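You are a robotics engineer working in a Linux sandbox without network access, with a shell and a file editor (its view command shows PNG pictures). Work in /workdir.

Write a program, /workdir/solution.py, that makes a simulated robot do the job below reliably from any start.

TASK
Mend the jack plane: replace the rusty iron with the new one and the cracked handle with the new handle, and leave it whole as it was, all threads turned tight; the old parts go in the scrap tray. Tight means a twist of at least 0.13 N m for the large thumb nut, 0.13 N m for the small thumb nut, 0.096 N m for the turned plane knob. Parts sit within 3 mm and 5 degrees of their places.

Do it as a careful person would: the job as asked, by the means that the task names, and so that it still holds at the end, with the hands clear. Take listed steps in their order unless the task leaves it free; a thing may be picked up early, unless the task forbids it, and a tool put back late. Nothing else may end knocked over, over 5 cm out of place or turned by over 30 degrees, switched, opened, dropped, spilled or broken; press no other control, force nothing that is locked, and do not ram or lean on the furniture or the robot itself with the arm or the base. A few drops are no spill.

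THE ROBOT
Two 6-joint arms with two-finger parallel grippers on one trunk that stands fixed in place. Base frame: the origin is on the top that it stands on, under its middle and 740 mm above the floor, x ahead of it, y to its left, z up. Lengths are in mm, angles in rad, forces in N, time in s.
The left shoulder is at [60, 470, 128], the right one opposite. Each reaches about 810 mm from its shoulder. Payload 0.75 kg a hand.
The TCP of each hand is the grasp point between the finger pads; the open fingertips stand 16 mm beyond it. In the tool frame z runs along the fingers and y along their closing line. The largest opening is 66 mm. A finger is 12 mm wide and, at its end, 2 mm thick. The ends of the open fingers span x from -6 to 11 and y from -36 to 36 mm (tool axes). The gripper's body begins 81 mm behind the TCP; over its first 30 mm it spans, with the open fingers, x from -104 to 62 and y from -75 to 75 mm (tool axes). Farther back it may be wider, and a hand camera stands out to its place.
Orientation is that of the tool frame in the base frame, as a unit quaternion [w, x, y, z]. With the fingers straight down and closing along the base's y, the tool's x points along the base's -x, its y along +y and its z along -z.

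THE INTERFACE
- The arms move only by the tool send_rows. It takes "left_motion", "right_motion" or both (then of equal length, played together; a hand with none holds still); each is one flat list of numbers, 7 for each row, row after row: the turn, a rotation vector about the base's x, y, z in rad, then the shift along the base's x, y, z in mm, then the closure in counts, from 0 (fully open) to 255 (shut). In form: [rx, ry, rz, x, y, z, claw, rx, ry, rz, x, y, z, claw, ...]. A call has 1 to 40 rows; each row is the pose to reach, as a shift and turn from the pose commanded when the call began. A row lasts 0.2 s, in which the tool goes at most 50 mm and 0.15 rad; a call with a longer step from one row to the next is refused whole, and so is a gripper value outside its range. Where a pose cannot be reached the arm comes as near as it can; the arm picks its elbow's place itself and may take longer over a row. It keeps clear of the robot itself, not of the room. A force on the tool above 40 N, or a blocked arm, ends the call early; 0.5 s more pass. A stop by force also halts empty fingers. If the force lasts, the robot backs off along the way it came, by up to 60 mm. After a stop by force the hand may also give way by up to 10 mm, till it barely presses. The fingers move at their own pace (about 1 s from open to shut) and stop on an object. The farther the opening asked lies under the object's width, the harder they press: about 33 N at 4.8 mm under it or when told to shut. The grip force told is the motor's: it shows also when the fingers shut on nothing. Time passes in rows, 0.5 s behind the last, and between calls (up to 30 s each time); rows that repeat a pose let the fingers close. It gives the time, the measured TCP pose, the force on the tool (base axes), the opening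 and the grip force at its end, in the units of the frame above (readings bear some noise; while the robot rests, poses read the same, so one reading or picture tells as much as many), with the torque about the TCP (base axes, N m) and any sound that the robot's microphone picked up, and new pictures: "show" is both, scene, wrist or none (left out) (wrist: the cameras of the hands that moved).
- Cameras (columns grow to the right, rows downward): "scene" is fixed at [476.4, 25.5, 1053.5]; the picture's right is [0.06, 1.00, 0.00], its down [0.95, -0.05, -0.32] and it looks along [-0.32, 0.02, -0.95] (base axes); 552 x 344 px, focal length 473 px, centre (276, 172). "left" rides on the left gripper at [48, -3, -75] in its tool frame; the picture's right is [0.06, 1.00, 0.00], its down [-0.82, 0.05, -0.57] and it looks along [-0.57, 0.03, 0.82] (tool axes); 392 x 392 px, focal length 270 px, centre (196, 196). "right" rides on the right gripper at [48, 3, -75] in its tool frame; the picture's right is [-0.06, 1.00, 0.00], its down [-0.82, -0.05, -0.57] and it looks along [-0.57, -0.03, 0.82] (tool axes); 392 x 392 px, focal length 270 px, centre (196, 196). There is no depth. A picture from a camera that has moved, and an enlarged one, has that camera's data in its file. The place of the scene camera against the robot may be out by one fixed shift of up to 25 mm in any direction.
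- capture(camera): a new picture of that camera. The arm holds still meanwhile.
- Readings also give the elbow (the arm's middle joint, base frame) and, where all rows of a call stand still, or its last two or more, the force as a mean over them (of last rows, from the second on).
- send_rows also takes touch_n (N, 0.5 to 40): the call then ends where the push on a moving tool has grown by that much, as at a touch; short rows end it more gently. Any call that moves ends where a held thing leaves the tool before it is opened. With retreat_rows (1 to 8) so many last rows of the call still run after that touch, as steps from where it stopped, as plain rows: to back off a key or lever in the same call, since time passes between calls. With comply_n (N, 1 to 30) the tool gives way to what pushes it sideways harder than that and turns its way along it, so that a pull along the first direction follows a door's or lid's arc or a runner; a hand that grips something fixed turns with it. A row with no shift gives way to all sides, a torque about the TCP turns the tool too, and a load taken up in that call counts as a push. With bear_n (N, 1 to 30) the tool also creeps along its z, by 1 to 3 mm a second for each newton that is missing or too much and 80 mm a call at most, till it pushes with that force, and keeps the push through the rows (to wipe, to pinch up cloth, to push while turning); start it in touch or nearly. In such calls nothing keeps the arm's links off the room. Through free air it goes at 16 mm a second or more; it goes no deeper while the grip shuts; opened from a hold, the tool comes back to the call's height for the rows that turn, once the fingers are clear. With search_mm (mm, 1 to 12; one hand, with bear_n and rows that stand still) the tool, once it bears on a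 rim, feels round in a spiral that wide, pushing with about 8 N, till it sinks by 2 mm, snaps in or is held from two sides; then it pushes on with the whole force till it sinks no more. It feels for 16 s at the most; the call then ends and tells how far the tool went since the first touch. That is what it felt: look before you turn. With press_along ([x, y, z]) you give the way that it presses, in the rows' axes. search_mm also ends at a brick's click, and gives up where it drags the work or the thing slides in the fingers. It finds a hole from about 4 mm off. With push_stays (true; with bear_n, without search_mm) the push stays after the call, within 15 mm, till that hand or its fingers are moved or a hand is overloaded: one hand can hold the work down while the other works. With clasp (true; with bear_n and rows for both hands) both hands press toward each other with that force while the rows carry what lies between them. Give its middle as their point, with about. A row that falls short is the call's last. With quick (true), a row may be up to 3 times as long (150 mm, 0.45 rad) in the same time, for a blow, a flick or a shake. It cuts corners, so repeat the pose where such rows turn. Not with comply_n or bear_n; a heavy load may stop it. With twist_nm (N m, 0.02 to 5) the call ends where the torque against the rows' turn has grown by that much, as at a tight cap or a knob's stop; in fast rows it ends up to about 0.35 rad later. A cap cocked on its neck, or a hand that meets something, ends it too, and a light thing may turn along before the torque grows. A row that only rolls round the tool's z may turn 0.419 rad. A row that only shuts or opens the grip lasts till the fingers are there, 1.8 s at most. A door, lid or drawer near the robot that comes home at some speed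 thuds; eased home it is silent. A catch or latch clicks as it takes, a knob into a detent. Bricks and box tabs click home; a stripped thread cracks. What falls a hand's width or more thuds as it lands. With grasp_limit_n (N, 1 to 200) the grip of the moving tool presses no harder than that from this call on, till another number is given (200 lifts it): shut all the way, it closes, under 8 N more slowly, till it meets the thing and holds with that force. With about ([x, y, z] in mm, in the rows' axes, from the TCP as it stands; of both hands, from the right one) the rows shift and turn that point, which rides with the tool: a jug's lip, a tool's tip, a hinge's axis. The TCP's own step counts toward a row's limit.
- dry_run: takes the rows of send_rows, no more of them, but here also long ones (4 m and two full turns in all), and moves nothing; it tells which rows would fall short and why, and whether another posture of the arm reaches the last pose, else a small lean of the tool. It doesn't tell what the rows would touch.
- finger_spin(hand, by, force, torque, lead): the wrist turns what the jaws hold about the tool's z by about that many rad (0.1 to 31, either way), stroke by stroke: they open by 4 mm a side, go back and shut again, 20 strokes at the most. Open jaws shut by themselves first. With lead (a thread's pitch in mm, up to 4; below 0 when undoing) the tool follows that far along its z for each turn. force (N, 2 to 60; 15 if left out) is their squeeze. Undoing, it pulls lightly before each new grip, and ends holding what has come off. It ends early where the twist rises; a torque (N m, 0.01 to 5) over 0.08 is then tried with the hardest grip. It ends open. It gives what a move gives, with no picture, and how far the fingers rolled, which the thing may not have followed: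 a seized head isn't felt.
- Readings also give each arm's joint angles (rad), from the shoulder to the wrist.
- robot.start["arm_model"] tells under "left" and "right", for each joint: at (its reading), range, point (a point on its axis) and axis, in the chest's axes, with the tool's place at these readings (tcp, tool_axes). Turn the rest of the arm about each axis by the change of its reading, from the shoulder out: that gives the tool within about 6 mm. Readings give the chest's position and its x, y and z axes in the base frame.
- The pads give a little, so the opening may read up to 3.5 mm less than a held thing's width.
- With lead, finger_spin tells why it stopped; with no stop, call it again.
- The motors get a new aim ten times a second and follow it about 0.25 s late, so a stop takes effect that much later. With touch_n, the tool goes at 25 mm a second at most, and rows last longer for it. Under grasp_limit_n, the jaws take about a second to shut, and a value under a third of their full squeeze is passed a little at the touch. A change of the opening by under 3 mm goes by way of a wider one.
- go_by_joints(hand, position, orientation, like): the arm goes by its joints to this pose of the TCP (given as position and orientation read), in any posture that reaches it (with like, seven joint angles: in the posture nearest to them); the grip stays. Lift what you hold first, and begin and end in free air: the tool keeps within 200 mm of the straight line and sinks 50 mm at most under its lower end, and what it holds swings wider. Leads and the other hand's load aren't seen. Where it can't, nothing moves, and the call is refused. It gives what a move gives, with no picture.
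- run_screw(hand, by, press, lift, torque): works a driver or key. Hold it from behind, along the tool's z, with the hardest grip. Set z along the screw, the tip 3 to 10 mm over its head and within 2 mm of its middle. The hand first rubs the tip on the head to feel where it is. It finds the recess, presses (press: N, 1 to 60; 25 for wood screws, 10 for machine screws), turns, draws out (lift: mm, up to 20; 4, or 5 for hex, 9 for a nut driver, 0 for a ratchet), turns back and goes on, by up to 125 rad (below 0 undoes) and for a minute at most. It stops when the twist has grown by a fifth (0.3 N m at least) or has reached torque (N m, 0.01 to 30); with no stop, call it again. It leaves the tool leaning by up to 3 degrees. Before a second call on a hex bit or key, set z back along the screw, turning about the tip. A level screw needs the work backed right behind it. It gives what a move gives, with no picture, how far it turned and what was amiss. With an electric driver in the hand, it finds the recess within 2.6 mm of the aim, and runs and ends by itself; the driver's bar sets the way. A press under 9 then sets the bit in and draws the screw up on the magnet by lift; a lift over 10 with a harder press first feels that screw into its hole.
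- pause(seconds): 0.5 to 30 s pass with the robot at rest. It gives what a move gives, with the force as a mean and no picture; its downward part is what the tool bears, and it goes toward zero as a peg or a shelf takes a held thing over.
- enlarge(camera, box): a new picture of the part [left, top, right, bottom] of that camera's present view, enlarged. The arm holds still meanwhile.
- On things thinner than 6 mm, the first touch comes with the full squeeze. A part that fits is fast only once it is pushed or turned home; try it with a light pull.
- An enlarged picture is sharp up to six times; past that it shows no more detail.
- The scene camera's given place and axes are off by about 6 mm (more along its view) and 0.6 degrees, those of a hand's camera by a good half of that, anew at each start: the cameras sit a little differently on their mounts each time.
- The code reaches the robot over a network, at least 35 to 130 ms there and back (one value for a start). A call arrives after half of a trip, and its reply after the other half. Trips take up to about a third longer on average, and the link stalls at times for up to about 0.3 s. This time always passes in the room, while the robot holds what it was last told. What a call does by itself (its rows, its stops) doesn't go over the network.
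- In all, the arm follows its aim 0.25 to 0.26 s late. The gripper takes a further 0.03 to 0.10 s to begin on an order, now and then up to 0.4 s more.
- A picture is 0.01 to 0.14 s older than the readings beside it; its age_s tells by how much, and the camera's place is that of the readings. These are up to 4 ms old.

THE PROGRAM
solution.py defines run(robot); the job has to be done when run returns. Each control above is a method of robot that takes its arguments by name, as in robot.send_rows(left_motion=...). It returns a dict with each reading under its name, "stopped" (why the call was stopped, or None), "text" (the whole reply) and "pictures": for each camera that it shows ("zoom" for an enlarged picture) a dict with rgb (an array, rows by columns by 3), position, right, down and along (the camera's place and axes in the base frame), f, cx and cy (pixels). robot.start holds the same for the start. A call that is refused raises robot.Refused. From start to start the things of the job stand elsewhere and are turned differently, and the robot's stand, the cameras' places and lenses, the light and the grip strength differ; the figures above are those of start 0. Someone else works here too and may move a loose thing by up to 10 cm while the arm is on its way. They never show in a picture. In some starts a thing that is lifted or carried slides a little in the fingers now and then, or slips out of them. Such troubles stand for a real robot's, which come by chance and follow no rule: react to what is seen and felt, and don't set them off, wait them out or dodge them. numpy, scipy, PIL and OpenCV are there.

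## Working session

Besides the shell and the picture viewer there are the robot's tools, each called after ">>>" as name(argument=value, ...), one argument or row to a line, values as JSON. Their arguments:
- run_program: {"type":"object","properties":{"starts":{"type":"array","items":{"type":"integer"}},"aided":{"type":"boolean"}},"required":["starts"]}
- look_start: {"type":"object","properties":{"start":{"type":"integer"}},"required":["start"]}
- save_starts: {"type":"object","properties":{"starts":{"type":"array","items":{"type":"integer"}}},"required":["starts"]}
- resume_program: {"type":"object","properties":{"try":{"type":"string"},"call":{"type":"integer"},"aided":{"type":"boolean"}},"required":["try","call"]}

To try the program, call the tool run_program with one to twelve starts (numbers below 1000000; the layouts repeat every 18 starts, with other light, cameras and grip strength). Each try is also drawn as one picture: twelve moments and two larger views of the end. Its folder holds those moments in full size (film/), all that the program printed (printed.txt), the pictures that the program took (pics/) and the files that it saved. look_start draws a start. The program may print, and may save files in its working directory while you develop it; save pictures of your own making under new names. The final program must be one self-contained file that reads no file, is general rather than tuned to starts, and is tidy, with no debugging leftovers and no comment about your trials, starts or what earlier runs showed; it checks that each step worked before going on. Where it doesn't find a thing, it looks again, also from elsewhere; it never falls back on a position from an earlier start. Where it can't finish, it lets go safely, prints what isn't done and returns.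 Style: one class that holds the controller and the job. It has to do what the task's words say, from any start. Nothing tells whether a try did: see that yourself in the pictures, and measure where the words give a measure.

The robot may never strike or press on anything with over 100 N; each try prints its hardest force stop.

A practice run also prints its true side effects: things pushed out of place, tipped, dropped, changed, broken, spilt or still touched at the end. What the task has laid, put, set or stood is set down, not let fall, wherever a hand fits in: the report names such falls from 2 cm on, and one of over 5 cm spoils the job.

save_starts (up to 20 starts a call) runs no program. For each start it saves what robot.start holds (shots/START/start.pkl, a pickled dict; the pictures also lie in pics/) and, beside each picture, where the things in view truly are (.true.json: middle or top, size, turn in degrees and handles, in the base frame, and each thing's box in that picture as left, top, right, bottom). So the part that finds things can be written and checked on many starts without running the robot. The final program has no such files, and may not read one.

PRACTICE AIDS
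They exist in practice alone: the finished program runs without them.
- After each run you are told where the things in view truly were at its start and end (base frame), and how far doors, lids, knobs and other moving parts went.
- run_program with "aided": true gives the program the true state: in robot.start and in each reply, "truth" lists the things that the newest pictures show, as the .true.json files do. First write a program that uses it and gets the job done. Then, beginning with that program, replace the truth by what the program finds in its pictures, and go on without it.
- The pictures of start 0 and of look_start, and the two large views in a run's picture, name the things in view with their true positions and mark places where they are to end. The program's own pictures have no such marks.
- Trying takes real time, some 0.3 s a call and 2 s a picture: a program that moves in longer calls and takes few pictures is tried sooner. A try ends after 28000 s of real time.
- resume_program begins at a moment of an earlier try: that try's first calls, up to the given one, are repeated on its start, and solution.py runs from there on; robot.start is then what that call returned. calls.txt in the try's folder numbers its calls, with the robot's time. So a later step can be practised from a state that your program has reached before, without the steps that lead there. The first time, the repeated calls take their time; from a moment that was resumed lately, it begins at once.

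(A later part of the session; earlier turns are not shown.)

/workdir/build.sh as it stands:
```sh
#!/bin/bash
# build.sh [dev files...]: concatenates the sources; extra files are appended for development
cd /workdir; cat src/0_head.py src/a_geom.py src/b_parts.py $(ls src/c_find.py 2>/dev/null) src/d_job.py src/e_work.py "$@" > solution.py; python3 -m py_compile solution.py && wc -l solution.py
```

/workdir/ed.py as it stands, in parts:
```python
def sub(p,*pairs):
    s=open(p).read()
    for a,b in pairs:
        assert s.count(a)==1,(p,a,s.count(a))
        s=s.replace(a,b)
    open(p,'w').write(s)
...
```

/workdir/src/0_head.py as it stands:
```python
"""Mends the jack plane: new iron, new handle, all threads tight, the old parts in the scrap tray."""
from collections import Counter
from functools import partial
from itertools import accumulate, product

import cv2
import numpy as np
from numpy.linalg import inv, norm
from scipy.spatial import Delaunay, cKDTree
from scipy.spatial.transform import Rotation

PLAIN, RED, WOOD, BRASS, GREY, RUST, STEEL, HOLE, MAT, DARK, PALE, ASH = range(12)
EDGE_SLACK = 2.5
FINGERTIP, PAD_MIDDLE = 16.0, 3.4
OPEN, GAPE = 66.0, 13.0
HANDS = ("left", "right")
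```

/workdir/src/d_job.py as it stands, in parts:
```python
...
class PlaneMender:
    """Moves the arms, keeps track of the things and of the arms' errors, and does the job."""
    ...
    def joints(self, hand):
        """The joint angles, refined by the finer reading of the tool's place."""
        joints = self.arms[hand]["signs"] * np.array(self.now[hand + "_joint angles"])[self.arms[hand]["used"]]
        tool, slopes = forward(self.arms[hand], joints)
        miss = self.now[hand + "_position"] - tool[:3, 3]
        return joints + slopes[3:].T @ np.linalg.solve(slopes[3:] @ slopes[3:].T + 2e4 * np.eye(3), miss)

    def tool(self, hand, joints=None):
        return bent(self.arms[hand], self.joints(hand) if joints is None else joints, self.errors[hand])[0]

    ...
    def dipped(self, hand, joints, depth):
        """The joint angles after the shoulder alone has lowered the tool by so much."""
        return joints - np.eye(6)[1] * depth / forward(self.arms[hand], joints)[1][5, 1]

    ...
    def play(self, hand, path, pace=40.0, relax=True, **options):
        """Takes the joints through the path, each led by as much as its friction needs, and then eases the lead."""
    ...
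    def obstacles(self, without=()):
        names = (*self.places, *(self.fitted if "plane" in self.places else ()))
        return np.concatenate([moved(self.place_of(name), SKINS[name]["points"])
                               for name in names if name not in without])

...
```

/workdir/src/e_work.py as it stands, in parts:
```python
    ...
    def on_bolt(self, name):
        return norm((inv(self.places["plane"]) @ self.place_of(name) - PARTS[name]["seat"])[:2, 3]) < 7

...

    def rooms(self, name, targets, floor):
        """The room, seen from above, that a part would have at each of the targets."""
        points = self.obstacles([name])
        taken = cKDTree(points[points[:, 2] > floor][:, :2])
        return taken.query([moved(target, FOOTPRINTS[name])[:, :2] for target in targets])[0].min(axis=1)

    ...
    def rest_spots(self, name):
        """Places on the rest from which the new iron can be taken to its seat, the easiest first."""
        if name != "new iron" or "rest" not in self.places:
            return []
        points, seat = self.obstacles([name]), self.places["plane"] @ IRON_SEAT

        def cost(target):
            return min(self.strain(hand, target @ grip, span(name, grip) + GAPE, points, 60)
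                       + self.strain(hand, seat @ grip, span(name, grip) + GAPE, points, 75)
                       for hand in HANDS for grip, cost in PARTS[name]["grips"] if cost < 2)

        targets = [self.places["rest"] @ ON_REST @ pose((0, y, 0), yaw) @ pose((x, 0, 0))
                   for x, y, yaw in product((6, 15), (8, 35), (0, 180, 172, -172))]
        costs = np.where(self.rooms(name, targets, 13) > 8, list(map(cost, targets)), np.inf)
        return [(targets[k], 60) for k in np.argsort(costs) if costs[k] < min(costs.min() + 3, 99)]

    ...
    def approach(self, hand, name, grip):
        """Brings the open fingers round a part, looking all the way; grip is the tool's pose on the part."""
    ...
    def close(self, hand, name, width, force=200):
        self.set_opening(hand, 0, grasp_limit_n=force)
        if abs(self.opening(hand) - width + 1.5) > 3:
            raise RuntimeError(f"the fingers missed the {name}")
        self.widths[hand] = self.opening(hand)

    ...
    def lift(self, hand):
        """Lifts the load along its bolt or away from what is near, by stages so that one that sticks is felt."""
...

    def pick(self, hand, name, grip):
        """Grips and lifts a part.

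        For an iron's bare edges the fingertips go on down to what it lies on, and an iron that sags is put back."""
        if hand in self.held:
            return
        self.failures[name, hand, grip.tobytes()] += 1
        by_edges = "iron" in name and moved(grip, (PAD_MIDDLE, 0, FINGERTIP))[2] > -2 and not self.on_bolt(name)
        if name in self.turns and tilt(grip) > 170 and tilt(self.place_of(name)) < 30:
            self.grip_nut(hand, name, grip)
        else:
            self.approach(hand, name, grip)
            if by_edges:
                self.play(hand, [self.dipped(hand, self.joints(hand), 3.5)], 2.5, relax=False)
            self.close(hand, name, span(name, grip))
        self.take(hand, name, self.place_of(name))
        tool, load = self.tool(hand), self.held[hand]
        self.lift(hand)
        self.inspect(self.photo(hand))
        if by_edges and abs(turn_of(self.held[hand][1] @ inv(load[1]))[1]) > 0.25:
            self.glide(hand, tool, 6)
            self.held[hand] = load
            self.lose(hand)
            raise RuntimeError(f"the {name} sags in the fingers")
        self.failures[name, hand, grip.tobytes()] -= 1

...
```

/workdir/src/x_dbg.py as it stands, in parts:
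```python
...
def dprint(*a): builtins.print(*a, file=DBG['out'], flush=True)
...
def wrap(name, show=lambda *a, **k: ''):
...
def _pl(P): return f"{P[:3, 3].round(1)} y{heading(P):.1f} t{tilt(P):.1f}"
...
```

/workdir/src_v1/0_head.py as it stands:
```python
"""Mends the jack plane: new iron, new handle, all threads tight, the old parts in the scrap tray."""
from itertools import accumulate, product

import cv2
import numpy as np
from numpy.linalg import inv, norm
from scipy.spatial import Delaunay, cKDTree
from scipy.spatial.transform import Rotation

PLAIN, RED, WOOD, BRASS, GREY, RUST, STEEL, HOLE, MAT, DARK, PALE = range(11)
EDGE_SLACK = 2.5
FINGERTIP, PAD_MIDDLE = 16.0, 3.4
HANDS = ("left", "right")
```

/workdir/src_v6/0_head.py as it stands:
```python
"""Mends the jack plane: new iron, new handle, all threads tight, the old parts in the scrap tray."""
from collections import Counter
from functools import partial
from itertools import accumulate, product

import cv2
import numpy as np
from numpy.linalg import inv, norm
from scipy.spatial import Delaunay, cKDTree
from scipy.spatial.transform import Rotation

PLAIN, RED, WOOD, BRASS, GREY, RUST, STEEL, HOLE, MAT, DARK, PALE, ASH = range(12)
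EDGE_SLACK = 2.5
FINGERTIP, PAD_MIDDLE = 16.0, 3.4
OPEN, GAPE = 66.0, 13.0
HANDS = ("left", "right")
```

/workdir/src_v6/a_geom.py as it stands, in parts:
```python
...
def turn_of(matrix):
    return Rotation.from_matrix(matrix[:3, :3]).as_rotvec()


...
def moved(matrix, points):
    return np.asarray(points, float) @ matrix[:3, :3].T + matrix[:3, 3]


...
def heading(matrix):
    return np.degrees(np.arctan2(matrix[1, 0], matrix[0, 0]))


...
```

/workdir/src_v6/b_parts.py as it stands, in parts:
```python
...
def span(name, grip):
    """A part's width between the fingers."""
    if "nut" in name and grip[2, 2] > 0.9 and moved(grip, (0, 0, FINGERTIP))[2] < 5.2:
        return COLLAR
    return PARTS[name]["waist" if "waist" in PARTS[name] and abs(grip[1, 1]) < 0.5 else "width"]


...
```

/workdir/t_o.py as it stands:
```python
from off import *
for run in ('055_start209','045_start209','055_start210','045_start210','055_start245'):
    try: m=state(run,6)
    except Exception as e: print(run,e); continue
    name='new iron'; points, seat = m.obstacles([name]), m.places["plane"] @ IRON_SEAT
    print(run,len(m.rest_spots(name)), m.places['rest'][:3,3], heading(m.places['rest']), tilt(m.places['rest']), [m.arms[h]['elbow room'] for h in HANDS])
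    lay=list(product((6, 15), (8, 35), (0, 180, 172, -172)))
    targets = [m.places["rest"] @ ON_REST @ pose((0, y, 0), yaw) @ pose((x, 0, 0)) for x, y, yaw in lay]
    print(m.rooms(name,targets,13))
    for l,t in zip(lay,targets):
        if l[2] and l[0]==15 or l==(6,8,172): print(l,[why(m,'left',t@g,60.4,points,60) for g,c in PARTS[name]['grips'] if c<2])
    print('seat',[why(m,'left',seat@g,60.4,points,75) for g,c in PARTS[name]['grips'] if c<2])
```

```bash
cd /workdir && cat > e1.py <<'EOF'
from ed import *
sub(E, ('''    def rooms(self, name, targets, floor):
        """The room, seen from above, that a part would have at each of the targets."""
        points = self.obstacles([name])
''', '''    def rooms(self, name, targets, floor, without=()):
        """The room, seen from above, that a part would have at each of the targets."""
        points = self.obstacles([name, *without])
'''), ('self.rooms(name, targets, 13) > 8', 'self.rooms(name, targets, 13, ["stand"]) > 8'),
('''    def pick(self, hand, name, grip):
        """Grips and lifts a part.

        For an iron's bare edges the fingertips go on down to what it lies on, and an iron that sags is put back."""
''', '''    def grip_iron(self, hand, name, grip):
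        """Grips an iron; fingertips that cannot reach past its edges go on down till they touch what it lies on."""
        self.approach(hand, name, grip)
        for _ in range(3 if moved(grip, (PAD_MIDDLE, 0, FINGERTIP))[2] > -2 else 0):
            if self.now[hand + "_contact_force"][2] < 4:
                self.play(hand, [self.dipped(hand, self.joints(hand), 1.5)], 2.5, relax=False)
        self.close(hand, name, span(name, grip))

    def pick(self, hand, name, grip):
        """Grips and lifts a part; a loose iron that sags in the fingers is put back."""
'''), ('''        by_edges = "iron" in name and moved(grip, (PAD_MIDDLE, 0, FINGERTIP))[2] > -2 and not self.on_bolt(name)
''', ''), ('''        else:
            self.approach(hand, name, grip)
            if by_edges:
                self.play(hand, [self.dipped(hand, self.joints(hand), 3.5)], 2.5, relax=False)
''', '''        elif "iron" in name:
            self.grip_iron(hand, name, grip)
        else:
            self.approach(hand, name, grip)
'''), ('''        tool, load = self.tool(hand), self.held[hand]
        self.lift(hand)
''', '''        tool, load, loose = self.tool(hand), self.held[hand], not self.on_bolt(name)
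        self.lift(hand)
'''), ('if by_edges and abs(', 'if loose and "iron" in name and abs('))
EOF
python3 e1.py && rm e1.py
cat > src/x_norest.py <<'EOF'
_rs = PlaneMender.rest_spots
def rest_spots(m, name):
    r = _rs(m, name)
    if name == 'new iron': dprint('REST SPOTS', len(r), 'rest' in m.places and _pl(m.places['rest']))
    return [] if heading(m.places['plane']) > 92 else r
PlaneMender.rest_spots = rest_spots
wrap('pick', lambda m, r, hand, name, grip: f"tips {moved(inv(m.held[hand][1]), (PAD_MIDDLE, 0, FINGERTIP)).round(1)} planned {moved(grip, (PAD_MIDDLE, 0, FINGERTIP)).round(1)} swing {np.degrees(turn_of(m.held[hand][1] @ grip)).round(1)}")
wrap('close', lambda m, r, hand, *a: f"F {m.now[hand + '_contact_force']} tipz {moved(m.tool(hand), (PAD_MIDDLE, 0, FINGERTIP))[2]:.1f}" if 'iron' in a[0] else None)
EOF
cat src/x_probe.py; ./build.sh src/x_dbg.py src/x_norest.py src/x_probe.py; cat src/0_head.py src/[a-e]_*.py | awk 'length>120'; python3 t_o.py | grep -A1 ^055 | cut -c1-200
```

```text
def after(m):
    def yaw(name):
        T = {t['name']: t for t in m.now['truth'] if 'centre' in t}
        return (T[TN[name]]['yaw'] - T['jack plane']['yaw']) % 360
    for name in ("large nut", "small nut"):
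        if name not in m.fitted: continue
        DBG['part'] = name
        hand, low, high = m.wrist_for(name)
        m.approach(hand, name, m.round_grip(hand, name, 0.3))
        m.close(hand, name, PARTS[name]["width"])
        m.photo(hand); y0 = yaw(name); out = []
        for k in range(5):
            for i in range(4):
                m.send(hand, [m.aims[hand] - np.clip((0.1 + 0.04 * k - m.now[hand + '_torque'][2]) / 14, -0.005, 0.02) * np.eye(6)[5]] * 2); out.append(f"{m.now[hand + '_torque'][2]:.2f}")
            m.photo(hand); out.append(f"[{(y0 - yaw(name) + 180) % 360 - 180:.0f}]")
        dprint('PROBE', name, ' '.join(out))
        m.set_opening(hand, PARTS[name]["width"] + GAPE); m.rise(hand, 40)
    m.park(m.busy)
2272 solution.py
055_start209 12 [160.16 339.18   0.01] 107.25136298875209 0.007396530451614436 [150, 25]
[0.94 0.31 1.55 1.33 0.25 0.95 1.23 1.62 0.87 0.24 1.58 2.93 1.36 1.79 0.85 0.51]
--
055_start210 12 [ 89.82 314.75   0.01] 84.13924044768765 0.022845115266691064 [150, 25]
[0.61 0.88 1.39 2.01 1.99 0.5  1.28 0.85 0.56 2.8  0.55 2.38 1.75 0.55 1.07 3.43]
--
055_start245 12 [159.21 340.89   0.03] 107.10800970352742 0.02460928248890915 [150, 25]
[0.95 0.7  1.49 0.62 0.75 1.2  0.9  2.24 0.52 1.83 0.41 3.25 0.91 0.94 1.08 0.55]
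```

>>> run_program(
  starts=[278,279,280,281,282,283,284,285,286,287,289,295],
  aided=true,
)

```text
start 278: the program ran to its end; ended at 1632 s after 820 calls; force stops 0; side effects: none; picture: runs/056_start278/film.png
truly, at the start (base frame, mm): jack plane middle [135.0, 18.0, 54.0], turned 102.0 degrees; new iron middle [242.0, 252.0, 14.0], turned 69.0 degrees; lever cap middle [140.0, -4.0, 26.0], turned 102.0 degrees; new handle middle [275.0, -43.0, 47.0], turned 35.0 degrees; turned plane knob middle [160.0, -100.0, 32.0], turned 102.0 degrees; large thumb nut middle [139.0, 2.0, 50.0], turned 102.0 degrees; small thumb nut middle [116.0, 114.0, 107.0], turned 102.0 degrees; rusty iron middle [139.0, 1.0, 16.0], turned 102.0 degrees; cracked handle middle [116.0, 114.0, 53.0], turned 102.0 degrees; scrap top [210.0, -280.0, 4.0], turned 90.0 degrees; iron rest middle [214.0, 263.0, 6.0], turned 69.0 degrees; scrap tray middle [210.0, -280.0, 14.0], turned 90.0 degrees
truly, at the end (base frame, mm): jack plane middle [135.0, 29.0, 54.0], turned 99.0 degrees; new iron middle [138.0, 11.0, 16.0], turned 99.0 degrees; lever cap middle [138.0, 5.0, 26.0], turned 99.0 degrees; new handle middle [119.0, 126.0, 53.0], turned 99.0 degrees; turned plane knob middle [154.0, -90.0, 32.0], turned 99.0 degrees; large thumb nut middle [137.0, 13.0, 50.0], turned 125.0 degrees; small thumb nut middle [119.0, 125.0, 107.0], turned -135.0 degrees; rusty iron middle [257.0, -279.0, 6.0], turned 91.0 degrees; cracked handle middle [164.0, -238.0, 51.0], turned -180.0 degrees; scrap top [210.0, -280.0, 4.0], turned 90.0 degrees; scrap tray middle [210.0, -280.0, 14.0], turned 90.0 degrees; iron rest middle [214.0, 263.0, 6.0], turned 69.0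 degrees
[746] The plane is mended.

start 279: the program ran to its end; ended at 1658 s after 831 calls; force stops 0; side effects: none; picture: runs/056_start279/film.png
truly, at the start (base frame, mm): jack plane middle [161.0, 48.0, 54.0], turned 75.0 degrees; new iron middle [186.0, 310.0, 14.0], turned 72.0 degrees; lever cap middle [155.0, 26.0, 26.0], turned 75.0 degrees; new handle middle [2.0, 132.0, 47.0], turned -26.0 degrees; turned plane knob middle [130.0, -68.0, 32.0], turned 75.0 degrees; large thumb nut middle [157.0, 33.0, 50.0], turned 75.0 degrees; small thumb nut middle [187.0, 143.0, 107.0], turned 75.0 degrees; rusty iron middle [157.0, 32.0, 16.0], turned 75.0 degrees; cracked handle middle [187.0, 143.0, 53.0], turned 75.0 degrees; scrap top [160.0, -230.0, 4.0], turned 90.0 degrees; scrap tray middle [160.0, -230.0, 14.0], turned 90.0 degrees; iron rest middle [158.0, 319.0, 6.0], turned 72.0 degrees
truly, at the end (base frame, mm): jack plane middle [161.0, 59.0, 54.0], turned 72.0 degrees; new iron middle [156.0, 42.0, 15.0], turned 72.0 degrees; lever cap middle [154.0, 36.0, 26.0], turned 72.0 degrees; new handle middle [191.0, 152.0, 53.0], turned 72.0 degrees; turned plane knob middle [124.0, -56.0, 32.0], turned 72.0 degrees; large thumb nut middle [156.0, 43.0, 50.0], turned 127.0 degrees; small thumb nut middle [191.0, 152.0, 107.0], turned 67.0 degrees; rusty iron middle [222.0, -229.0, 6.0], turned -90.0 degrees; cracked handle middle [117.0, -189.0, 51.0], turned 0.0 degrees; scrap top [160.0, -230.0, 4.0], turned 90.0 degrees; iron rest middle [158.0, 319.0, 6.0], turned 72.0 degrees; scrap tray middle [160.0, -230.0, 14.0], turned 90.0 degrees
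[756] The plane is mended.

start 280: the program ran to its end; ended at 1666 s after 806 calls; force stops 0; side effects: none; picture: runs/056_start280/film.png
truly, at the start (base frame, mm): jack plane middle [169.0, 76.0, 54.0], turned 87.0 degrees; new iron middle [267.0, 362.0, 14.0], turned 101.0 degrees; lever cap middle [168.0, 53.0, 26.0], turned 87.0 degrees; new handle middle [48.0, 234.0, 47.0], turned 34.0 degrees; turned plane knob middle [164.0, -44.0, 32.0], turned 87.0 degrees; large thumb nut middle [168.0, 60.0, 50.0], turned 87.0 degrees; small thumb nut middle [174.0, 174.0, 107.0], turned 87.0 degrees; rusty iron middle [168.0, 59.0, 16.0], turned 87.0 degrees; cracked handle middle [174.0, 174.0, 53.0], turned 87.0 degrees; scrap top [160.0, -230.0, 4.0], turned 90.0 degrees; iron rest middle [238.0, 356.0, 6.0], turned 101.0 degrees; scrap tray middle [160.0, -230.0, 14.0], turned 90.0 degrees
truly, at the end (base frame, mm): jack plane middle [169.0, 83.0, 54.0], turned 85.0 degrees; new iron middle [167.0, 66.0, 16.0], turned 85.0 degrees; lever cap middle [168.0, 60.0, 26.0], turned 85.0 degrees; new handle middle [178.0, 180.0, 53.0], turned 85.0 degrees; turned plane knob middle [158.0, -36.0, 32.0], turned 85.0 degrees; large thumb nut middle [168.0, 67.0, 50.0], turned 121.0 degrees; small thumb nut middle [178.0, 181.0, 107.0], turned -164.0 degrees; rusty iron middle [222.0, -228.0, 6.0], turned 90.0 degrees; cracked handle middle [160.0, -246.0, 51.0], turned -90.0 degrees; scrap top [160.0, -230.0, 4.0], turned 90.0 degrees; iron rest middle [238.0, 356.0, 6.0], turned 101.0 degrees; scrap tray middle [160.0, -230.0, 14.0], turned 90.0 degrees
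[732] The plane is mended.

start 281: the program ran to its end; ended at 1779 s after 882 calls; force stops 0; side effects: none; picture: runs/056_start281/film.png
truly, at the start (base frame, mm): jack plane middle [150.0, 79.0, 54.0], turned 78.0 degrees; new iron middle [183.0, 350.0, 14.0], turned 108.0 degrees; lever cap middle [145.0, 57.0, 26.0], turned 78.0 degrees; new handle middle [20.0, 242.0, 47.0], turned -101.0 degrees; turned plane knob middle [125.0, -39.0, 32.0], turned 78.0 degrees; large thumb nut middle [147.0, 63.0, 50.0], turned 78.0 degrees; small thumb nut middle [171.0, 174.0, 107.0], turned 78.0 degrees; rusty iron middle [147.0, 62.0, 16.0], turned 78.0 degrees; cracked handle middle [171.0, 174.0, 53.0], turned 78.0 degrees; scrap top [160.0, -230.0, 4.0], turned 90.0 degrees; scrap tray middle [160.0, -230.0, 14.0], turned 90.0 degrees; iron rest middle [154.0, 341.0, 6.0], turned 108.0 degrees
truly, at the end (base frame, mm): jack plane middle [148.0, 90.0, 54.0], turned 76.0 degrees; new iron middle [143.0, 73.0, 15.0], turned 76.0 degrees; lever cap middle [143.0, 67.0, 26.0], turned 76.0 degrees; new handle middle [172.0, 185.0, 53.0], turned 76.0 degrees; turned plane knob middle [118.0, -26.0, 32.0], turned 76.0 degrees; small thumb nut middle [172.0, 185.0, 107.0], turned -29.0 degrees; rusty iron middle [222.0, -229.0, 6.0], turned 90.0 degrees; cracked handle middle [160.0, -244.0, 51.0], turned 90.0 degrees; iron rest middle [155.0, 341.0, 6.0], turned 108.0 degrees; scrap tray middle [160.0, -230.0, 14.0], turned 90.0 degrees
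[806] The plane is mended.

start 282: the program ran to its end; ended at 1911 s after 958 calls; force stops 0; side effects: none; picture: runs/056_start282/film.png
truly, at the start (base frame, mm): jack plane middle [114.0, -17.0, 54.0], turned 82.0 degrees; new iron middle [115.0, 311.0, 14.0], turned 84.0 degrees; lever cap middle [111.0, -40.0, 26.0], turned 82.0 degrees; new handle middle [-5.0, 156.0, 47.0], turned -178.0 degrees; turned plane knob middle [97.0, -136.0, 32.0], turned 82.0 degrees; large thumb nut middle [112.0, -33.0, 50.0], turned 82.0 degrees; small thumb nut middle [128.0, 80.0, 107.0], turned 82.0 degrees; rusty iron middle [112.0, -34.0, 16.0], turned 82.0 degrees; cracked handle middle [128.0, 80.0, 53.0], turned 82.0 degrees; scrap top [160.0, -280.0, 4.0], turned 90.0 degrees; scrap tray middle [160.0, -280.0, 14.0], turned 90.0 degrees; iron rest middle [85.0, 314.0, 6.0], turned 84.0 degrees
truly, at the end (base frame, mm): jack plane middle [116.0, -22.0, 54.0], turned 79.0 degrees; new iron middle [113.0, -39.0, 16.0], turned 79.0 degrees; lever cap middle [111.0, -45.0, 26.0], turned 79.0 degrees; new handle middle [135.0, 74.0, 53.0], turned 79.0 degrees; turned plane knob middle [93.0, -140.0, 32.0], turned 79.0 degrees; large thumb nut middle [113.0, -37.0, 50.0], turned 78.0 degrees; small thumb nut middle [134.0, 75.0, 107.0], turned -165.0 degrees; rusty iron middle [206.0, -281.0, 6.0], turned 91.0 degrees; cracked handle middle [114.0, -237.0, 51.0], turned -179.0 degrees; scrap top [160.0, -280.0, 4.0], turned 90.0 degrees; scrap tray middle [160.0, -280.0, 14.0], turned 90.0 degrees; iron rest middle [85.0, 314.0, 6.0], turned 84.0 degrees
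[176] Mishap: the right arm stopped in row 7 (right hand): the held thing left the tool; the commanded pose is now the measured one.
[561] Mishap: the cracked handle sticks.
[882] The plane is mended.

start 283: the program ran to its end; ended at 1644 s after 803 calls; force stops 0; side effects: none; picture: runs/056_start283/film.png
truly, at the start (base frame, mm): jack plane middle [164.0, 83.0, 54.0], turned 107.0 degrees; new iron middle [301.0, 309.0, 14.0], turned 82.0 degrees; lever cap middle [170.0, 61.0, 26.0], turned 107.0 degrees; new handle middle [127.0, 333.0, 47.0], turned -109.0 degrees; turned plane knob middle [198.0, -32.0, 32.0], turned 107.0 degrees; large thumb nut middle [168.0, 67.0, 50.0], turned 107.0 degrees; small thumb nut middle [135.0, 176.0, 107.0], turned 107.0 degrees; rusty iron middle [168.0, 67.0, 16.0], turned 107.0 degrees; cracked handle middle [135.0, 176.0, 53.0], turned 107.0 degrees; scrap top [210.0, -230.0, 4.0], turned 90.0 degrees; iron rest middle [272.0, 313.0, 6.0], turned 82.0 degrees; scrap tray middle [210.0, -230.0, 14.0], turned 90.0 degrees
truly, at the end (base frame, mm): jack plane middle [161.0, 95.0, 54.0], turned 104.0 degrees; new iron middle [164.0, 79.0, 16.0], turned 103.0 degrees; lever cap middle [167.0, 72.0, 26.0], turned 104.0 degrees; new handle middle [138.0, 190.0, 53.0], turned 103.0 degrees; turned plane knob middle [189.0, -22.0, 32.0], turned 104.0 degrees; large thumb nut middle [164.0, 79.0, 50.0], turned -10.0 degrees; small thumb nut middle [138.0, 190.0, 107.0], turned -153.0 degrees; rusty iron middle [272.0, -230.0, 6.0], turned 90.0 degrees; cracked handle middle [164.0, -269.0, 51.0], turned -1.0 degrees; scrap top [210.0, -230.0, 4.0], turned 90.0 degrees; iron rest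 middle [272.0, 313.0, 6.0], turned 82.0 degrees; scrap tray middle [210.0, -230.0, 14.0], turned 90.0 degrees
[730] The plane is mended.

start 284: the program ran to its end; ended at 1823 s after 911 calls; force stops 0; side effects: none; picture: runs/056_start284/film.png
truly, at the start (base frame, mm): jack plane middle [109.0, 36.0, 54.0], turned 99.0 degrees; new iron middle [103.0, 286.0, 14.0], turned 112.0 degrees; lever cap middle [113.0, 14.0, 26.0], turned 99.0 degrees; new handle middle [240.0, 95.0, 47.0], turned 114.0 degrees; turned plane knob middle [128.0, -82.0, 32.0], turned 99.0 degrees; large thumb nut middle [112.0, 20.0, 50.0], turned 99.0 degrees; small thumb nut middle [94.0, 133.0, 107.0], turned 99.0 degrees; rusty iron middle [112.0, 20.0, 16.0], turned 99.0 degrees; cracked handle middle [94.0, 133.0, 53.0], turned 99.0 degrees; scrap tray middle [160.0, -230.0, 14.0], turned 90.0 degrees; iron rest middle [76.0, 274.0, 6.0], turned 112.0 degrees
truly, at the end (base frame, mm): jack plane middle [110.0, 33.0, 54.0], turned 98.0 degrees; new iron middle [112.0, 17.0, 16.0], turned 98.0 degrees; lever cap middle [113.0, 10.0, 26.0], turned 98.0 degrees; new handle middle [95.0, 130.0, 53.0], turned 98.0 degrees; turned plane knob middle [127.0, -85.0, 32.0], turned 98.0 degrees; large thumb nut middle [112.0, 18.0, 50.0], turned -18.0 degrees; small thumb nut middle [96.0, 130.0, 107.0], turned 146.0 degrees; rusty iron middle [100.0, -231.0, 6.0], turned 90.0 degrees; cracked handle middle [207.0, -187.0, 51.0], turned 0.0 degrees; scrap top [160.0, -230.0, 4.0], turned 90.0 degrees; scrap tray middle [160.0, -230.0, 14.0], turned 90.0 degrees; iron rest middle [75.0, 274.0, 6.0], turned 113.0 degrees
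[319] Mishap: the left arm stopped in row 12 (left hand): the held thing left the tool; the commanded pose is now the measured one.
[601] Mishap: the new handle is not where it was.
[836] The plane is mended.

start 285: the program ran to its end; ended at 1817 s after 896 calls; force stops 0; side effects: none; picture: runs/056_start285/film.png
truly, at the start (base frame, mm): jack plane middle [139.0, 92.0, 54.0], turned 78.0 degrees; new iron middle [262.0, 335.0, 14.0], turned 89.0 degrees; lever cap middle [135.0, 70.0, 26.0], turned 78.0 degrees; new handle middle [91.0, 114.0, 30.0], turned 141.0 degrees; turned plane knob middle [115.0, -26.0, 32.0], turned 78.0 degrees; large thumb nut middle [136.0, 76.0, 50.0], turned 78.0 degrees; small thumb nut middle [159.0, 188.0, 107.0], turned 78.0 degrees; rusty iron middle [136.0, 75.0, 16.0], turned 78.0 degrees; cracked handle middle [159.0, 188.0, 53.0], turned 78.0 degrees; scrap top [160.0, -230.0, 4.0], turned 90.0 degrees; scrap tray middle [160.0, -230.0, 14.0], turned 90.0 degrees
truly, at the end (base frame, mm): jack plane middle [138.0, 102.0, 54.0], turned 76.0 degrees; new iron middle [134.0, 85.0, 16.0], turned 76.0 degrees; lever cap middle [132.0, 79.0, 26.0], turned 76.0 degrees; new handle middle [163.0, 197.0, 53.0], turned 76.0 degrees; turned plane knob middle [109.0, -15.0, 32.0], turned 76.0 degrees; large thumb nut middle [134.0, 86.0, 50.0], turned 105.0 degrees; small thumb nut middle [162.0, 197.0, 107.0], turned 172.0 degrees; rusty iron middle [223.0, -228.0, 6.0], turned 90.0 degrees; cracked handle middle [161.0, -243.0, 51.0], turned -90.0 degrees; scrap top [160.0, -230.0, 4.0], turned 90.0 degrees; iron rest middle [232.0, 336.0, 6.0], turned 89.0 degrees; scrap tray middle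 [160.0, -230.0, 14.0], turned 90.0 degrees
[822] The plane is mended.

start 286: the program ran to its end; ended at 1840 s after 915 calls; force stops 0; side effects: none; picture: runs/056_start286/film.png
truly, at the start (base frame, mm): jack plane middle [198.0, -7.0, 54.0], turned 97.0 degrees; new iron middle [209.0, 346.0, 14.0], turned 106.0 degrees; lever cap middle [201.0, -29.0, 26.0], turned 97.0 degrees; new handle middle [58.0, 128.0, 47.0], turned -160.0 degrees; turned plane knob middle [214.0, -126.0, 32.0], turned 97.0 degrees; large thumb nut middle [200.0, -23.0, 50.0], turned 97.0 degrees; small thumb nut middle [185.0, 90.0, 107.0], turned 97.0 degrees; rusty iron middle [200.0, -23.0, 16.0], turned 97.0 degrees; cracked handle middle [185.0, 90.0, 53.0], turned 97.0 degrees; scrap top [210.0, -280.0, 4.0], turned 90.0 degrees; scrap tray middle [210.0, -280.0, 14.0], turned 90.0 degrees; iron rest middle [180.0, 337.0, 6.0], turned 106.0 degrees
truly, at the end (base frame, mm): jack plane middle [196.0, -7.0, 54.0], turned 96.0 degrees; new iron middle [196.0, -24.0, 16.0], turned 96.0 degrees; lever cap middle [198.0, -30.0, 26.0], turned 96.0 degrees; new handle middle [186.0, 90.0, 53.0], turned 96.0 degrees; turned plane knob middle [207.0, -126.0, 32.0], turned 96.0 degrees; large thumb nut middle [197.0, -23.0, 50.0], turned 155.0 degrees; small thumb nut middle [186.0, 91.0, 107.0], turned -150.0 degrees; rusty iron middle [258.0, -277.0, 6.0], turned 90.0 degrees; cracked handle middle [165.0, -294.0, 51.0], turned 180.0 degrees; scrap top [210.0, -280.0, 4.0], turned 90.0 degrees; iron rest middle [180.0, 337.0, 6.0], turned 106.0 degrees; scrap tray middle [210.0, -280.0, 14.0], turned 90.0 degrees
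[836] The plane is mended.

start 287: the program ran to its end; ended at 1618 s after 814 calls; force stops 0; side effects: none; picture: runs/056_start287/film.png
truly, at the start (base frame, mm): jack plane middle [166.0, 23.0, 54.0], turned 77.0 degrees; new iron middle [184.0, 303.0, 14.0], turned 64.0 degrees; lever cap middle [161.0, 2.0, 26.0], turned 77.0 degrees; new handle middle [10.0, 128.0, 47.0], turned 116.0 degrees; turned plane knob middle [140.0, -94.0, 32.0], turned 77.0 degrees; large thumb nut middle [162.0, 8.0, 50.0], turned 77.0 degrees; small thumb nut middle [187.0, 119.0, 107.0], turned 77.0 degrees; rusty iron middle [162.0, 7.0, 16.0], turned 77.0 degrees; cracked handle middle [187.0, 119.0, 53.0], turned 77.0 degrees; scrap top [160.0, -280.0, 4.0], turned 90.0 degrees; iron rest middle [157.0, 316.0, 6.0], turned 64.0 degrees; scrap tray middle [160.0, -280.0, 14.0], turned 90.0 degrees
truly, at the end (base frame, mm): jack plane middle [163.0, 36.0, 54.0], turned 76.0 degrees; new iron middle [159.0, 19.0, 15.0], turned 76.0 degrees; lever cap middle [158.0, 14.0, 26.0], turned 76.0 degrees; new handle middle [186.0, 131.0, 53.0], turned 76.0 degrees; turned plane knob middle [134.0, -80.0, 32.0], turned 76.0 degrees; large thumb nut middle [159.0, 21.0, 50.0], turned 15.0 degrees; small thumb nut middle [187.0, 131.0, 107.0], turned -167.0 degrees; rusty iron middle [208.0, -277.0, 6.0], turned 90.0 degrees; cracked handle middle [117.0, -239.0, 51.0], turned 0.0 degrees; scrap top [160.0, -280.0, 4.0], turned 90.0 degrees; iron rest middle [157.0, 316.0, 6.0], turned 64.0 degrees; scrap tray middle [160.0, -280.0, 14.0], turned 90.0 degrees
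[740] The plane is mended.

start 289: the program ran to its end; ended at 2242 s after 1089 calls; force stops 0; side effects: none; picture: runs/056_start289/film.png
truly, at the start (base frame, mm): jack plane middle [103.0, 66.0, 54.0], turned 95.0 degrees; new iron middle [254.0, 254.0, 14.0], turned 120.0 degrees; lever cap middle [105.0, 43.0, 26.0], turned 95.0 degrees; new handle middle [218.0, 258.0, 28.0], turned -143.0 degrees; turned plane knob middle [113.0, -54.0, 32.0], turned 95.0 degrees; large thumb nut middle [104.0, 50.0, 50.0], turned 95.0 degrees; small thumb nut middle [95.0, 163.0, 107.0], turned 95.0 degrees; rusty iron middle [104.0, 49.0, 16.0], turned 95.0 degrees; cracked handle middle [95.0, 163.0, 53.0], turned 95.0 degrees; scrap top [160.0, -230.0, 4.0], turned 90.0 degrees; iron rest middle [228.0, 239.0, 6.0], turned 120.0 degrees; scrap tray middle [160.0, -230.0, 14.0], turned 90.0 degrees
truly, at the end (base frame, mm): jack plane middle [103.0, 68.0, 54.0], turned 93.0 degrees; new iron middle [104.0, 51.0, 16.0], turned 93.0 degrees; lever cap middle [104.0, 44.0, 26.0], turned 94.0 degrees; new handle middle [97.0, 165.0, 53.0], turned 93.0 degrees; turned plane knob middle [110.0, -52.0, 32.0], turned 93.0 degrees; large thumb nut middle [104.0, 52.0, 50.0], turned 73.0 degrees; small thumb nut middle [97.0, 166.0, 107.0], turned -155.0 degrees; rusty iron middle [223.0, -231.0, 6.0], turned 91.0 degrees; cracked handle middle [164.0, -245.0, 51.0], turned -90.0 degrees; scrap top [160.0, -230.0, 4.0], turned 90.0 degrees; iron rest middle [228.0, 239.0, 6.0], turned 120.0 degrees; scrap tray middle [160.0, -230.0, 14.0], turned 90.0 degrees
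[289] Mishap: the left arm stopped in row 7 (left hand): the held thing left the tool; the commanded pose is now the measured one.
[394] Mishap: the new iron is not where it was.
[417] Mishap: the new iron is not where it was.
[1014] The plane is mended.

start 295: the program ran to its end; ended at 375 s after 212 calls; force stops 0; side effects: none; picture: runs/056_start295/film.png
truly, at the start (base frame, mm): jack plane middle [111.0, -23.0, 54.0], turned -94.0 degrees; new iron middle [36.0, -264.0, 14.0], turned -114.0 degrees; lever cap middle [113.0, -1.0, 26.0], turned -94.0 degrees; new handle middle [208.0, -319.0, 47.0], turned 31.0 degrees; turned plane knob middle [120.0, 96.0, 32.0], turned -94.0 degrees; large thumb nut middle [113.0, -7.0, 50.0], turned -94.0 degrees; small thumb nut middle [104.0, -121.0, 107.0], turned -94.0 degrees; rusty iron middle [113.0, -7.0, 16.0], turned -94.0 degrees; cracked handle middle [104.0, -121.0, 53.0], turned -94.0 degrees; scrap top [40.0, 230.0, 4.0], turned -90.0 degrees; plane leaflet middle [333.0, 23.0, 133.0], turned -90.0 degrees; iron rest middle [63.0, -277.0, 6.0], turned -114.0 degrees; scrap tray middle [40.0, 230.0, 14.0], turned -90.0 degrees
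truly, at the end (base frame, mm): jack plane middle [111.0, -23.0, 54.0], turned -94.0 degrees; new iron middle [36.0, -264.0, 14.0], turned -114.0 degrees; lever cap middle [113.0, -1.0, 26.0], turned -94.0 degrees; new handle middle [208.0, -319.0, 47.0], turned 31.0 degrees; turned plane knob middle [120.0, 96.0, 32.0], turned -94.0 degrees; large thumb nut middle [113.0, -7.0, 50.0], turned -94.0 degrees; small thumb nut middle [104.0, -121.0, 107.0], turned -94.0 degrees; rusty iron middle [113.0, -7.0, 16.0], turned -94.0 degrees; cracked handle middle [104.0, -121.0, 53.0], turned -94.0 degrees; scrap top [40.0, 230.0, 4.0], turned -90.0 degrees; plane leaflet middle [333.0, 23.0, 133.0], turned -90.0 degrees; iron rest middle [63.0, -277.0, 6.0], turned -114.0 degrees
[30] Mishap: the left camera does not make out the fingers.
[60] Mishap: the left camera does not make out the fingers.
[90] Mishap: the left camera does not make out the fingers.
[120] Mishap: the left camera does not make out the fingers.
[150] Mishap: the left camera does not make out the fingers.
[180] Mishap: the left camera does not make out the fingers.
[210] Mishap: the left camera does not make out the fingers.
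[212] Not done: survey the bench, stand up new handle, locate new iron, set aside large nut, set aside cap, scrap rusty iron, fit new iron, fit cap, screw on large nut, set aside small nut, scrap cracked handle, fit new handle, screw on small nut, screw on large nut, screw on knob.
Traceback (most recent call last):
  File "solution.py", line 2241, in run
    if 'after' in globals(): after(m)
                             ~~~~~^^^
  File "solution.py", line 2262, in after
    hand, low, high = m.wrist_for(name)
                      ~~~~~~~~~~~^^^^^^
  File "solution.py", line 2189, in g
    r = f(self, *a, **k); DBG['tag'] = ''
  File "solution.py", line 1896, in wrist_for
    place = self.places["plane"] @ PARTS[name]["seat"]
            ~~~~~~~~~~~^^^^^^^^^
KeyError: 'plane'
```

```bash
cd /workdir; grep -n -A32 "def fit_mount" src/c_find.py; ls runs/056_start295/pics | head -30; for s in 278 279 280 281 282 283 284 285 286 287 289; do echo == $s; grep -E "PROBE|REST|\] pick.*iron|\] close.*tipz" runs/056_start$s/log.txt | cut -c1-200; done
```

```text
11:def fit_mount(shots, mount):
12-    """The camera's pose on the tool that best explains pictures of the fingers at known openings."""
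13-    sets, centre, best = [], inv(mount), (mount, 0.0)
14-    for picture, opening in shots:
15-        mesh = finger_mesh(opening)
16-        tips = np.minimum(mesh["a"][:, 2], mesh["b"][:, 2]) > -31
17-        mesh.update({key: mesh[key][tips] for key in ("a", "b", "one", "two", "sharp", "tone")})
18-        sets.append((dict(picture, rgb=picture["rgb"][:round(picture["cy"] + 0.24 * picture["f"])]), mesh))
19-    for shift in product((0, -3, 3), (0, -3, 3), (0, -6, 6)):
20-        view, spread, shares = pose(shift) @ centre, camera_spread(centre, 0.35, (2.5, 2.5, 5)), []
21-        for picture, mesh in sets:
22-            view, share, spread = fit_edges([picture], mesh, view, spread, None, (8, 4, 2), None if shares else centre)
23-            shares.append(share)
24-        best = max(best, (inv(view), np.mean(shares)), key=lambda fit: fit[1])
25-        if best[1] > 0.97:
26-            break
27-    return best
28-
29-
30-def silhouette(picture, mesh, margin=0, tone=None):
31-    """The pixels that a mesh in the camera's frame covers, or only its faces of one tone, with a margin."""
32-    mask = np.zeros(picture["rgb"].shape[:2], np.uint8)
33-    shown = (mesh["triangles"][..., 2].min(axis=1) > 5) & ((mesh["paint"] == tone) | (tone is None))
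34-    for corners in pixels(picture, mesh["triangles"][shown]):
35-        cv2.fillConvexPoly(mask, np.clip(corners, -9000, 9000).round().astype(np.int32), 1)
36-    return cv2.dilate(mask, np.ones((2 * margin + 1,) * 2, np.uint8)) > 0
37-
38-
39-def from_above(picture, camera, image, height=0.0):
40-    """An image of the picture's size laid on the grid at that height; zero where the camera sees it badly or not."""
41-    points = np.dstack([GRID, np.full(GRID.shape[:2], height)])
42-    seen = moved(inv(camera), points)
43-    places = pixels(picture, seen)
000_left.json
000_left.png
000_right.json
000_right.png
000_scene.json
000_scene.png
005_left.json
005_left.png
007_left.json
007_left.png
010_left.json
010_left.png
014_left.json
014_left.png
016_left.json
016_left.png
018_left.json
018_left.png
022_left.json
022_left.png
024_left.json
024_left.png
027_left.json
027_left.png
032_left.json
032_left.png
035_left.json
035_left.png
037_left.json
037_left.png
== 278
[177-178 t461] close right rusty iron F [0.2, 0.6, -0.1] tipz 20.0
[168-183 t471] pick right rusty iron tips [47.5  0.  -5.1] planned [47.5  0.  -6. ] swing [0.1 0.3 0.4]
[203-204 t516] close left new iron F [0.1, -0.1, 0.3] tipz 9.3
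[194-208 t523] pick left new iron tips [47.7 -0.1 -4.3] planned [47.5  0.  -6. ] swing [-0.4 -0.4  0.3]
PROBE large nut 0.00 0.10 0.10 0.08 [0] 0.17 0.11 0.08 0.10 [1] 0.21 0.15 0.13 0.13 [1] 0.16 0.17 0.16 0.17 [2] 0.26 0.20 0.16 0.17 [2]
PROBE small nut 0.10 0.05 0.08 0.03 [0] 0.16 0.12 0.11 0.08 [0] 0.18 0.10 0.11 0.09 [1] 0.15 0.18 0.17 0.12 [1] 0.16 0.27 0.24 0.13 [2]
== 279
[181-182 t477] close right rusty iron F [0.5, -1.9, -1.2] tipz 19.7
[171-187 t487] pick right rusty iron tips [47.6  0.2 -5.1] planned [47.5  0.  -6. ] swing [-0.6  0.3  0.3]
[211-212 t547] close left new iron F [1.1, -0.6, -0.2] tipz 7.9
[199-216 t553] pick left new iron tips [47.9 -0.1 -6.1] planned [47.5  0.  -6. ] swing [ 0.2  0.3 -0.1]
PROBE large nut 0.05 0.08 0.08 0.04 [0] 0.14 0.14 0.10 0.10 [1] 0.08 0.16 0.09 0.13 [1] 0.11 0.06 0.02 0.08 [1] 0.11 0.15 0.16 0.15 [2]
PROBE small nut 0.00 0.10 0.09 0.08 [0] 0.19 0.10 0.09 0.13 [0] 0.14 0.11 0.16 0.12 [1] 0.13 0.20 0.13 0.19 [1] 0.14 0.22 0.17 0.20 [2]
== 280
[179-180 t497] close right rusty iron F [1.3, 3.3, -0.6] tipz 18.5
[169-185 t507] pick right rusty iron tips [46.5  0.  -6.6] planned [47.5  0.  -6. ] swing [-0.1  0.2  0.1]
[208-209 t558] close left new iron F [-0.3, -0.7, 0.4] tipz 8.1
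[196-213 t565] pick left new iron tips [47.4 -0.1 -5.5] planned [47.5  0.  -6. ] swing [-0.3  1.   0.1]
PROBE large nut 0.08 0.08 0.10 0.05 [1] 0.10 0.07 0.13 0.12 [1] 0.14 0.20 0.15 0.15 [1] 0.20 0.20 0.08 0.17 [2] 0.19 0.17 0.23 0.19 [3]
PROBE small nut 0.04 0.10 0.07 0.04 [0] 0.16 0.09 0.13 0.12 [0] 0.18 0.12 0.13 0.15 [1] 0.13 0.15 0.11 0.13 [1] 0.16 0.11 0.15 0.12 [1]
== 281
[184-185 t486] close right rusty iron F [-0.2, 3.6, 0.8] tipz 18.9
[175-190 t496] pick right rusty iron tips [47.2  0.1 -5.9] planned [47.5  0.  -6. ] swing [-0.2  0.2 -0.1]
REST SPOTS 12 [163.8 342.4   0. ] y107.3 t0.0
[209-210 t540] close left new iron F [0.0, 0.6, -0.5] tipz 8.9
[200-214 t547] pick left new iron tips [-0.4  0.1 -4.8] planned [ 0.  0. -6.] swing [ 0.4  0.3 -0.4]
[235-236 t588] close left new iron F [0.7, -0.9, -0.9] tipz 8.6
[226-240 t595] pick left new iron tips [48.3  0.1 -5.2] planned [47.5  0.  -6. ] swing [-0.2 -0.1 -0.1]
PROBE large nut 0.07 0.09 0.08 0.07 [0] 0.05 0.12 0.07 0.14 [0] 0.13 0.17 0.19 0.14 [1] 0.12 0.21 0.14 0.18 [1] 0.20 0.14 0.18 0.18 [2]
PROBE small nut 0.07 0.11 0.11 0.13 [0] 0.07 0.17 0.13 0.12 [0] 0.12 0.19 0.17 0.13 [1] 0.17 0.11 0.24 0.18 [2] 0.27 0.19 0.15 0.17 [2]
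== 282
[230-231 t567] close right rusty iron F [1.6, 1.8, 0.2] tipz 20.1
[216-236 t577] pick right rusty iron tips [47.8  0.1 -5. ] planned [47.5  0.  -6. ] swing [-0.1  0.3  0.2]
REST SPOTS 12 [ 89.4 315.2   0. ] y83.7 t0.0
[260-261 t632] close left new iron F [-1.2, 3.2, 5.7] tipz 10.4
[247-265 t639] pick left new iron tips [-19.2  -0.1  -3.4] planned [-20.    0.   -1.2] swing [0.9 0.5 0. ]
[286-287 t679] close left new iron F [1.0, 0.2, 0.2] tipz 8.8
[278-291 t687] pick left new iron tips [47.5 -0.2 -5.3] planned [47.5  0.  -6. ] swing [-0.4 -0.  -0. ]
PROBE large nut 0.04 0.11 0.11 0.09 [0] 0.08 0.04 0.16 0.06 [0] 0.13 0.20 0.17 0.12 [1] 0.12 0.15 0.13 0.19 [1] 0.15 0.24 0.19 0.14 [2]
PROBE small nut 0.06 0.14 0.12 0.11 [0] 0.07 0.22 0.06 0.09 [1] 0.20 0.19 0.10 0.07 [1] 0.16 0.17 0.13 0.26 [2] 0.16 0.25 0.20 0.14 [2]
== 283
[176-177 t466] close right rusty iron F [-0.1, 3.2, -0.5] tipz 18.9
[167-182 t476] pick right rusty iron tips [47.7 -0.1 -5.7] planned [47.5  0.  -6. ] swing [-0.  -0.6 -0.2]
[207-208 t531] close left new iron F [0.5, -0.5, 0.3] tipz 8.1
[194-212 t538] pick left new iron tips [48.8 -0.1 -5.5] planned [47.5  0.  -6. ] swing [ 0.1 -0.3  0.4]
PROBE large nut 0.05 0.07 0.06 0.15 [1] 0.13 0.10 0.06 0.16 [1] 0.11 0.12 0.19 0.17 [1] 0.20 0.12 0.17 0.28 [2] 0.18 0.17 0.28 0.21 [3]
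PROBE small nut 0.06 0.11 0.08 0.06 [1] 0.20 0.10 0.09 0.07 [1] 0.20 0.12 0.14 0.20 [2] 0.10 0.17 0.17 0.20 [2] 0.20 0.28 0.20 0.16 [3]
== 284
[208-209 t521] close right rusty iron F [0.3, 1.0, 5.0] tipz 20.8
[198-214 t531] pick right rusty iron tips [48.   0.  -4.3] planned [47.5  0.  -6. ] swing [0.2 0.6 0.1]
REST SPOTS 7 [ 70.7 271.7  -0. ] y112.6 t0.0
[233-234 t575] close left new iron F [-0.5, -0.4, 16.0] tipz 12.4
[225-238 t583] pick left new iron tips [44.2  0.2 -1. ] planned [47.5  0.  -6. ] swing [ 0.6  4.  -0.6]
[260-261 t624] close left new iron F [-0.9, 2.4, 5.6] tipz -0.5
[249-265 t631] pick left new iron tips [47.8  0.2 -2.2] planned [47.5  0.  -1.2] swing [ 0.7 -0.  -0.3]
PROBE large nut 0.05 0.10 0.05 0.08 [0] 0.23 0.07 0.08 0.18 [0] 0.13 0.08 0.18 0.15 [0] 0.17 0.28 0.17 0.11 [1] 0.25 0.16 0.18 0.18 [2]
PROBE small nut 0.10 0.05 0.10 0.06 [0] 0.12 0.10 0.07 0.05 [0] 0.08 0.07 0.07 0.08 [0] 0.05 -0.01 0.12 0.14 [0] 0.15 0.17 0.14 0.17 [1]
== 285
[234-235 t612] close right rusty iron F [0.4, -1.9, -0.2] tipz 19.9
[225-240 t622] pick right rusty iron tips [47.7  0.  -4.6] planned [47.5  0.  -6. ] swing [0.1 0.  0.1]
[262-263 t669] close left new iron F [-0.8, 0.0, 0.1] tipz 7.8
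[251-267 t676] pick left new iron tips [47.5 -0.  -6.1] planned [47.5  0.  -6. ] swing [0.2 0.1 0. ]
PROBE large nut 0.06 0.01 0.06 0.09 [0] 0.14 0.18 0.12 0.08 [1] 0.10 0.12 0.11 0.09 [1] 0.24 0.19 0.18 0.12 [1] 0.24 0.19 0.25 0.20 [3]
PROBE small nut 0.02 0.07 0.14 0.10 [0] 0.08 0.11 0.10 0.21 [0] 0.16 0.10 0.18 0.22 [0] 0.14 0.18 0.19 0.14 [1] 0.27 0.22 0.16 0.23 [1]
== 286
[188-189 t490] close right rusty iron F [0.5, 2.2, 0.5] tipz 18.4
[181-194 t500] pick right rusty iron tips [46.5  0.1 -6.5] planned [47.5  0.  -6. ] swing [ 0.3 -0.5  0.2]
REST SPOTS 12 [179.7 346.6  -0. ] y106.3 t0.0
[213-214 t548] close left new iron F [-0.7, -0.1, 0.5] tipz 7.8
[204-218 t556] pick left new iron tips [ 3.2 -0.  -5.8] planned [ 0.  0. -6.] swing [ 0.3  0.7 -0. ]
[239-240 t594] close left new iron F [-1.7, 1.8, 1.2] tipz 0.7
[229-244 t602] pick left new iron tips [48.2  0.  -1.3] planned [47.5  0.  -1.2] swing [0.1 0.1 0.5]
PROBE large nut 0.08 0.07 0.05 0.02 [0] -0.04 0.04 0.00 0.02 [0] 0.09 0.11 0.10 0.12 [0] 0.17 0.11 0.14 0.06 [1] 0.13 0.12 0.12 0.14 [2]
PROBE small nut 0.06 0.09 0.07 0.09 [0] 0.05 0.18 0.11 0.08 [0] 0.15 0.14 0.13 0.17 [1] 0.13 0.18 0.17 0.19 [1] 0.17 0.17 0.09 0.13 [2]
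== 287
[182-183 t466] close right rusty iron F [0.0, 0.3, -0.3] tipz 19.7
[174-188 t476] pick right rusty iron tips [47.6  0.  -5.5] planned [47.5  0.  -6. ] swing [ 0.1 -0.5  0.2]
[210-211 t521] close left new iron F [-1.5, 1.0, -0.2] tipz 8.6
[199-215 t528] pick left new iron tips [48.  -0.2 -5.6] planned [47.5  0.  -6. ] swing [ 0.1 -0.   0.1]
PROBE large nut 0.10 0.09 0.08 0.07 [0] 0.04 0.10 0.12 0.14 [1] 0.23 0.17 0.12 0.06 [1] 0.20 0.13 0.14 0.26 [2] 0.18 0.19 0.12 0.23 [4]
PROBE small nut 0.10 0.08 0.01 0.09 [1] 0.14 0.10 0.13 0.09 [1] 0.09 0.15 0.12 0.08 [1] 0.12 0.07 0.12 0.09 [1] 0.12 0.09 0.07 0.07 [1]
== 289
[256-257 t626] close right rusty iron F [0.9, 3.6, 1.4] tipz 19.3
[247-262 t636] pick right rusty iron tips [46.7  0.1 -5.2] planned [47.5  0.  -6. ] swing [ 0.2 -0.1  0.2]
[286-287 t685] close left new iron F [-1.5, 1.1, 0.5] tipz 7.9
REST SPOTS 0 False
[377-378 t931] close left new iron F [-0.6, -0.5, 3.6] tipz 1.1
[366-382 t938] pick left new iron tips [47.   0.2 -1.5] planned [47.5  0.  -1.2] swing [ 0.7  0.8 -0. ]
[470-471 t1127] close left new iron F [-0.6, 0.7, 0.1] tipz 13.3
[456-475 t1134] pick left new iron tips [47.9  0.1 -5.6] planned [47.5  0.  -6. ] swing [ 0.4 -0.2  0.5]
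PROBE large nut 0.05 0.13 0.09 0.03 [0] 0.15 0.14 0.11 0.09 [0] 0.22 0.16 0.09 0.13 [1] 0.16 0.17 0.17 0.15 [2] 0.27 0.20 0.14 0.21 [3]
PROBE small nut 0.12 0.08 0.06 0.06 [0] 0.13 0.08 0.03 0.16 [0] 0.09 0.11 0.09 0.14 [0] 0.09 0.11 0.12 0.11 [1] 0.11 0.09 0.09 0.10 [1]
```

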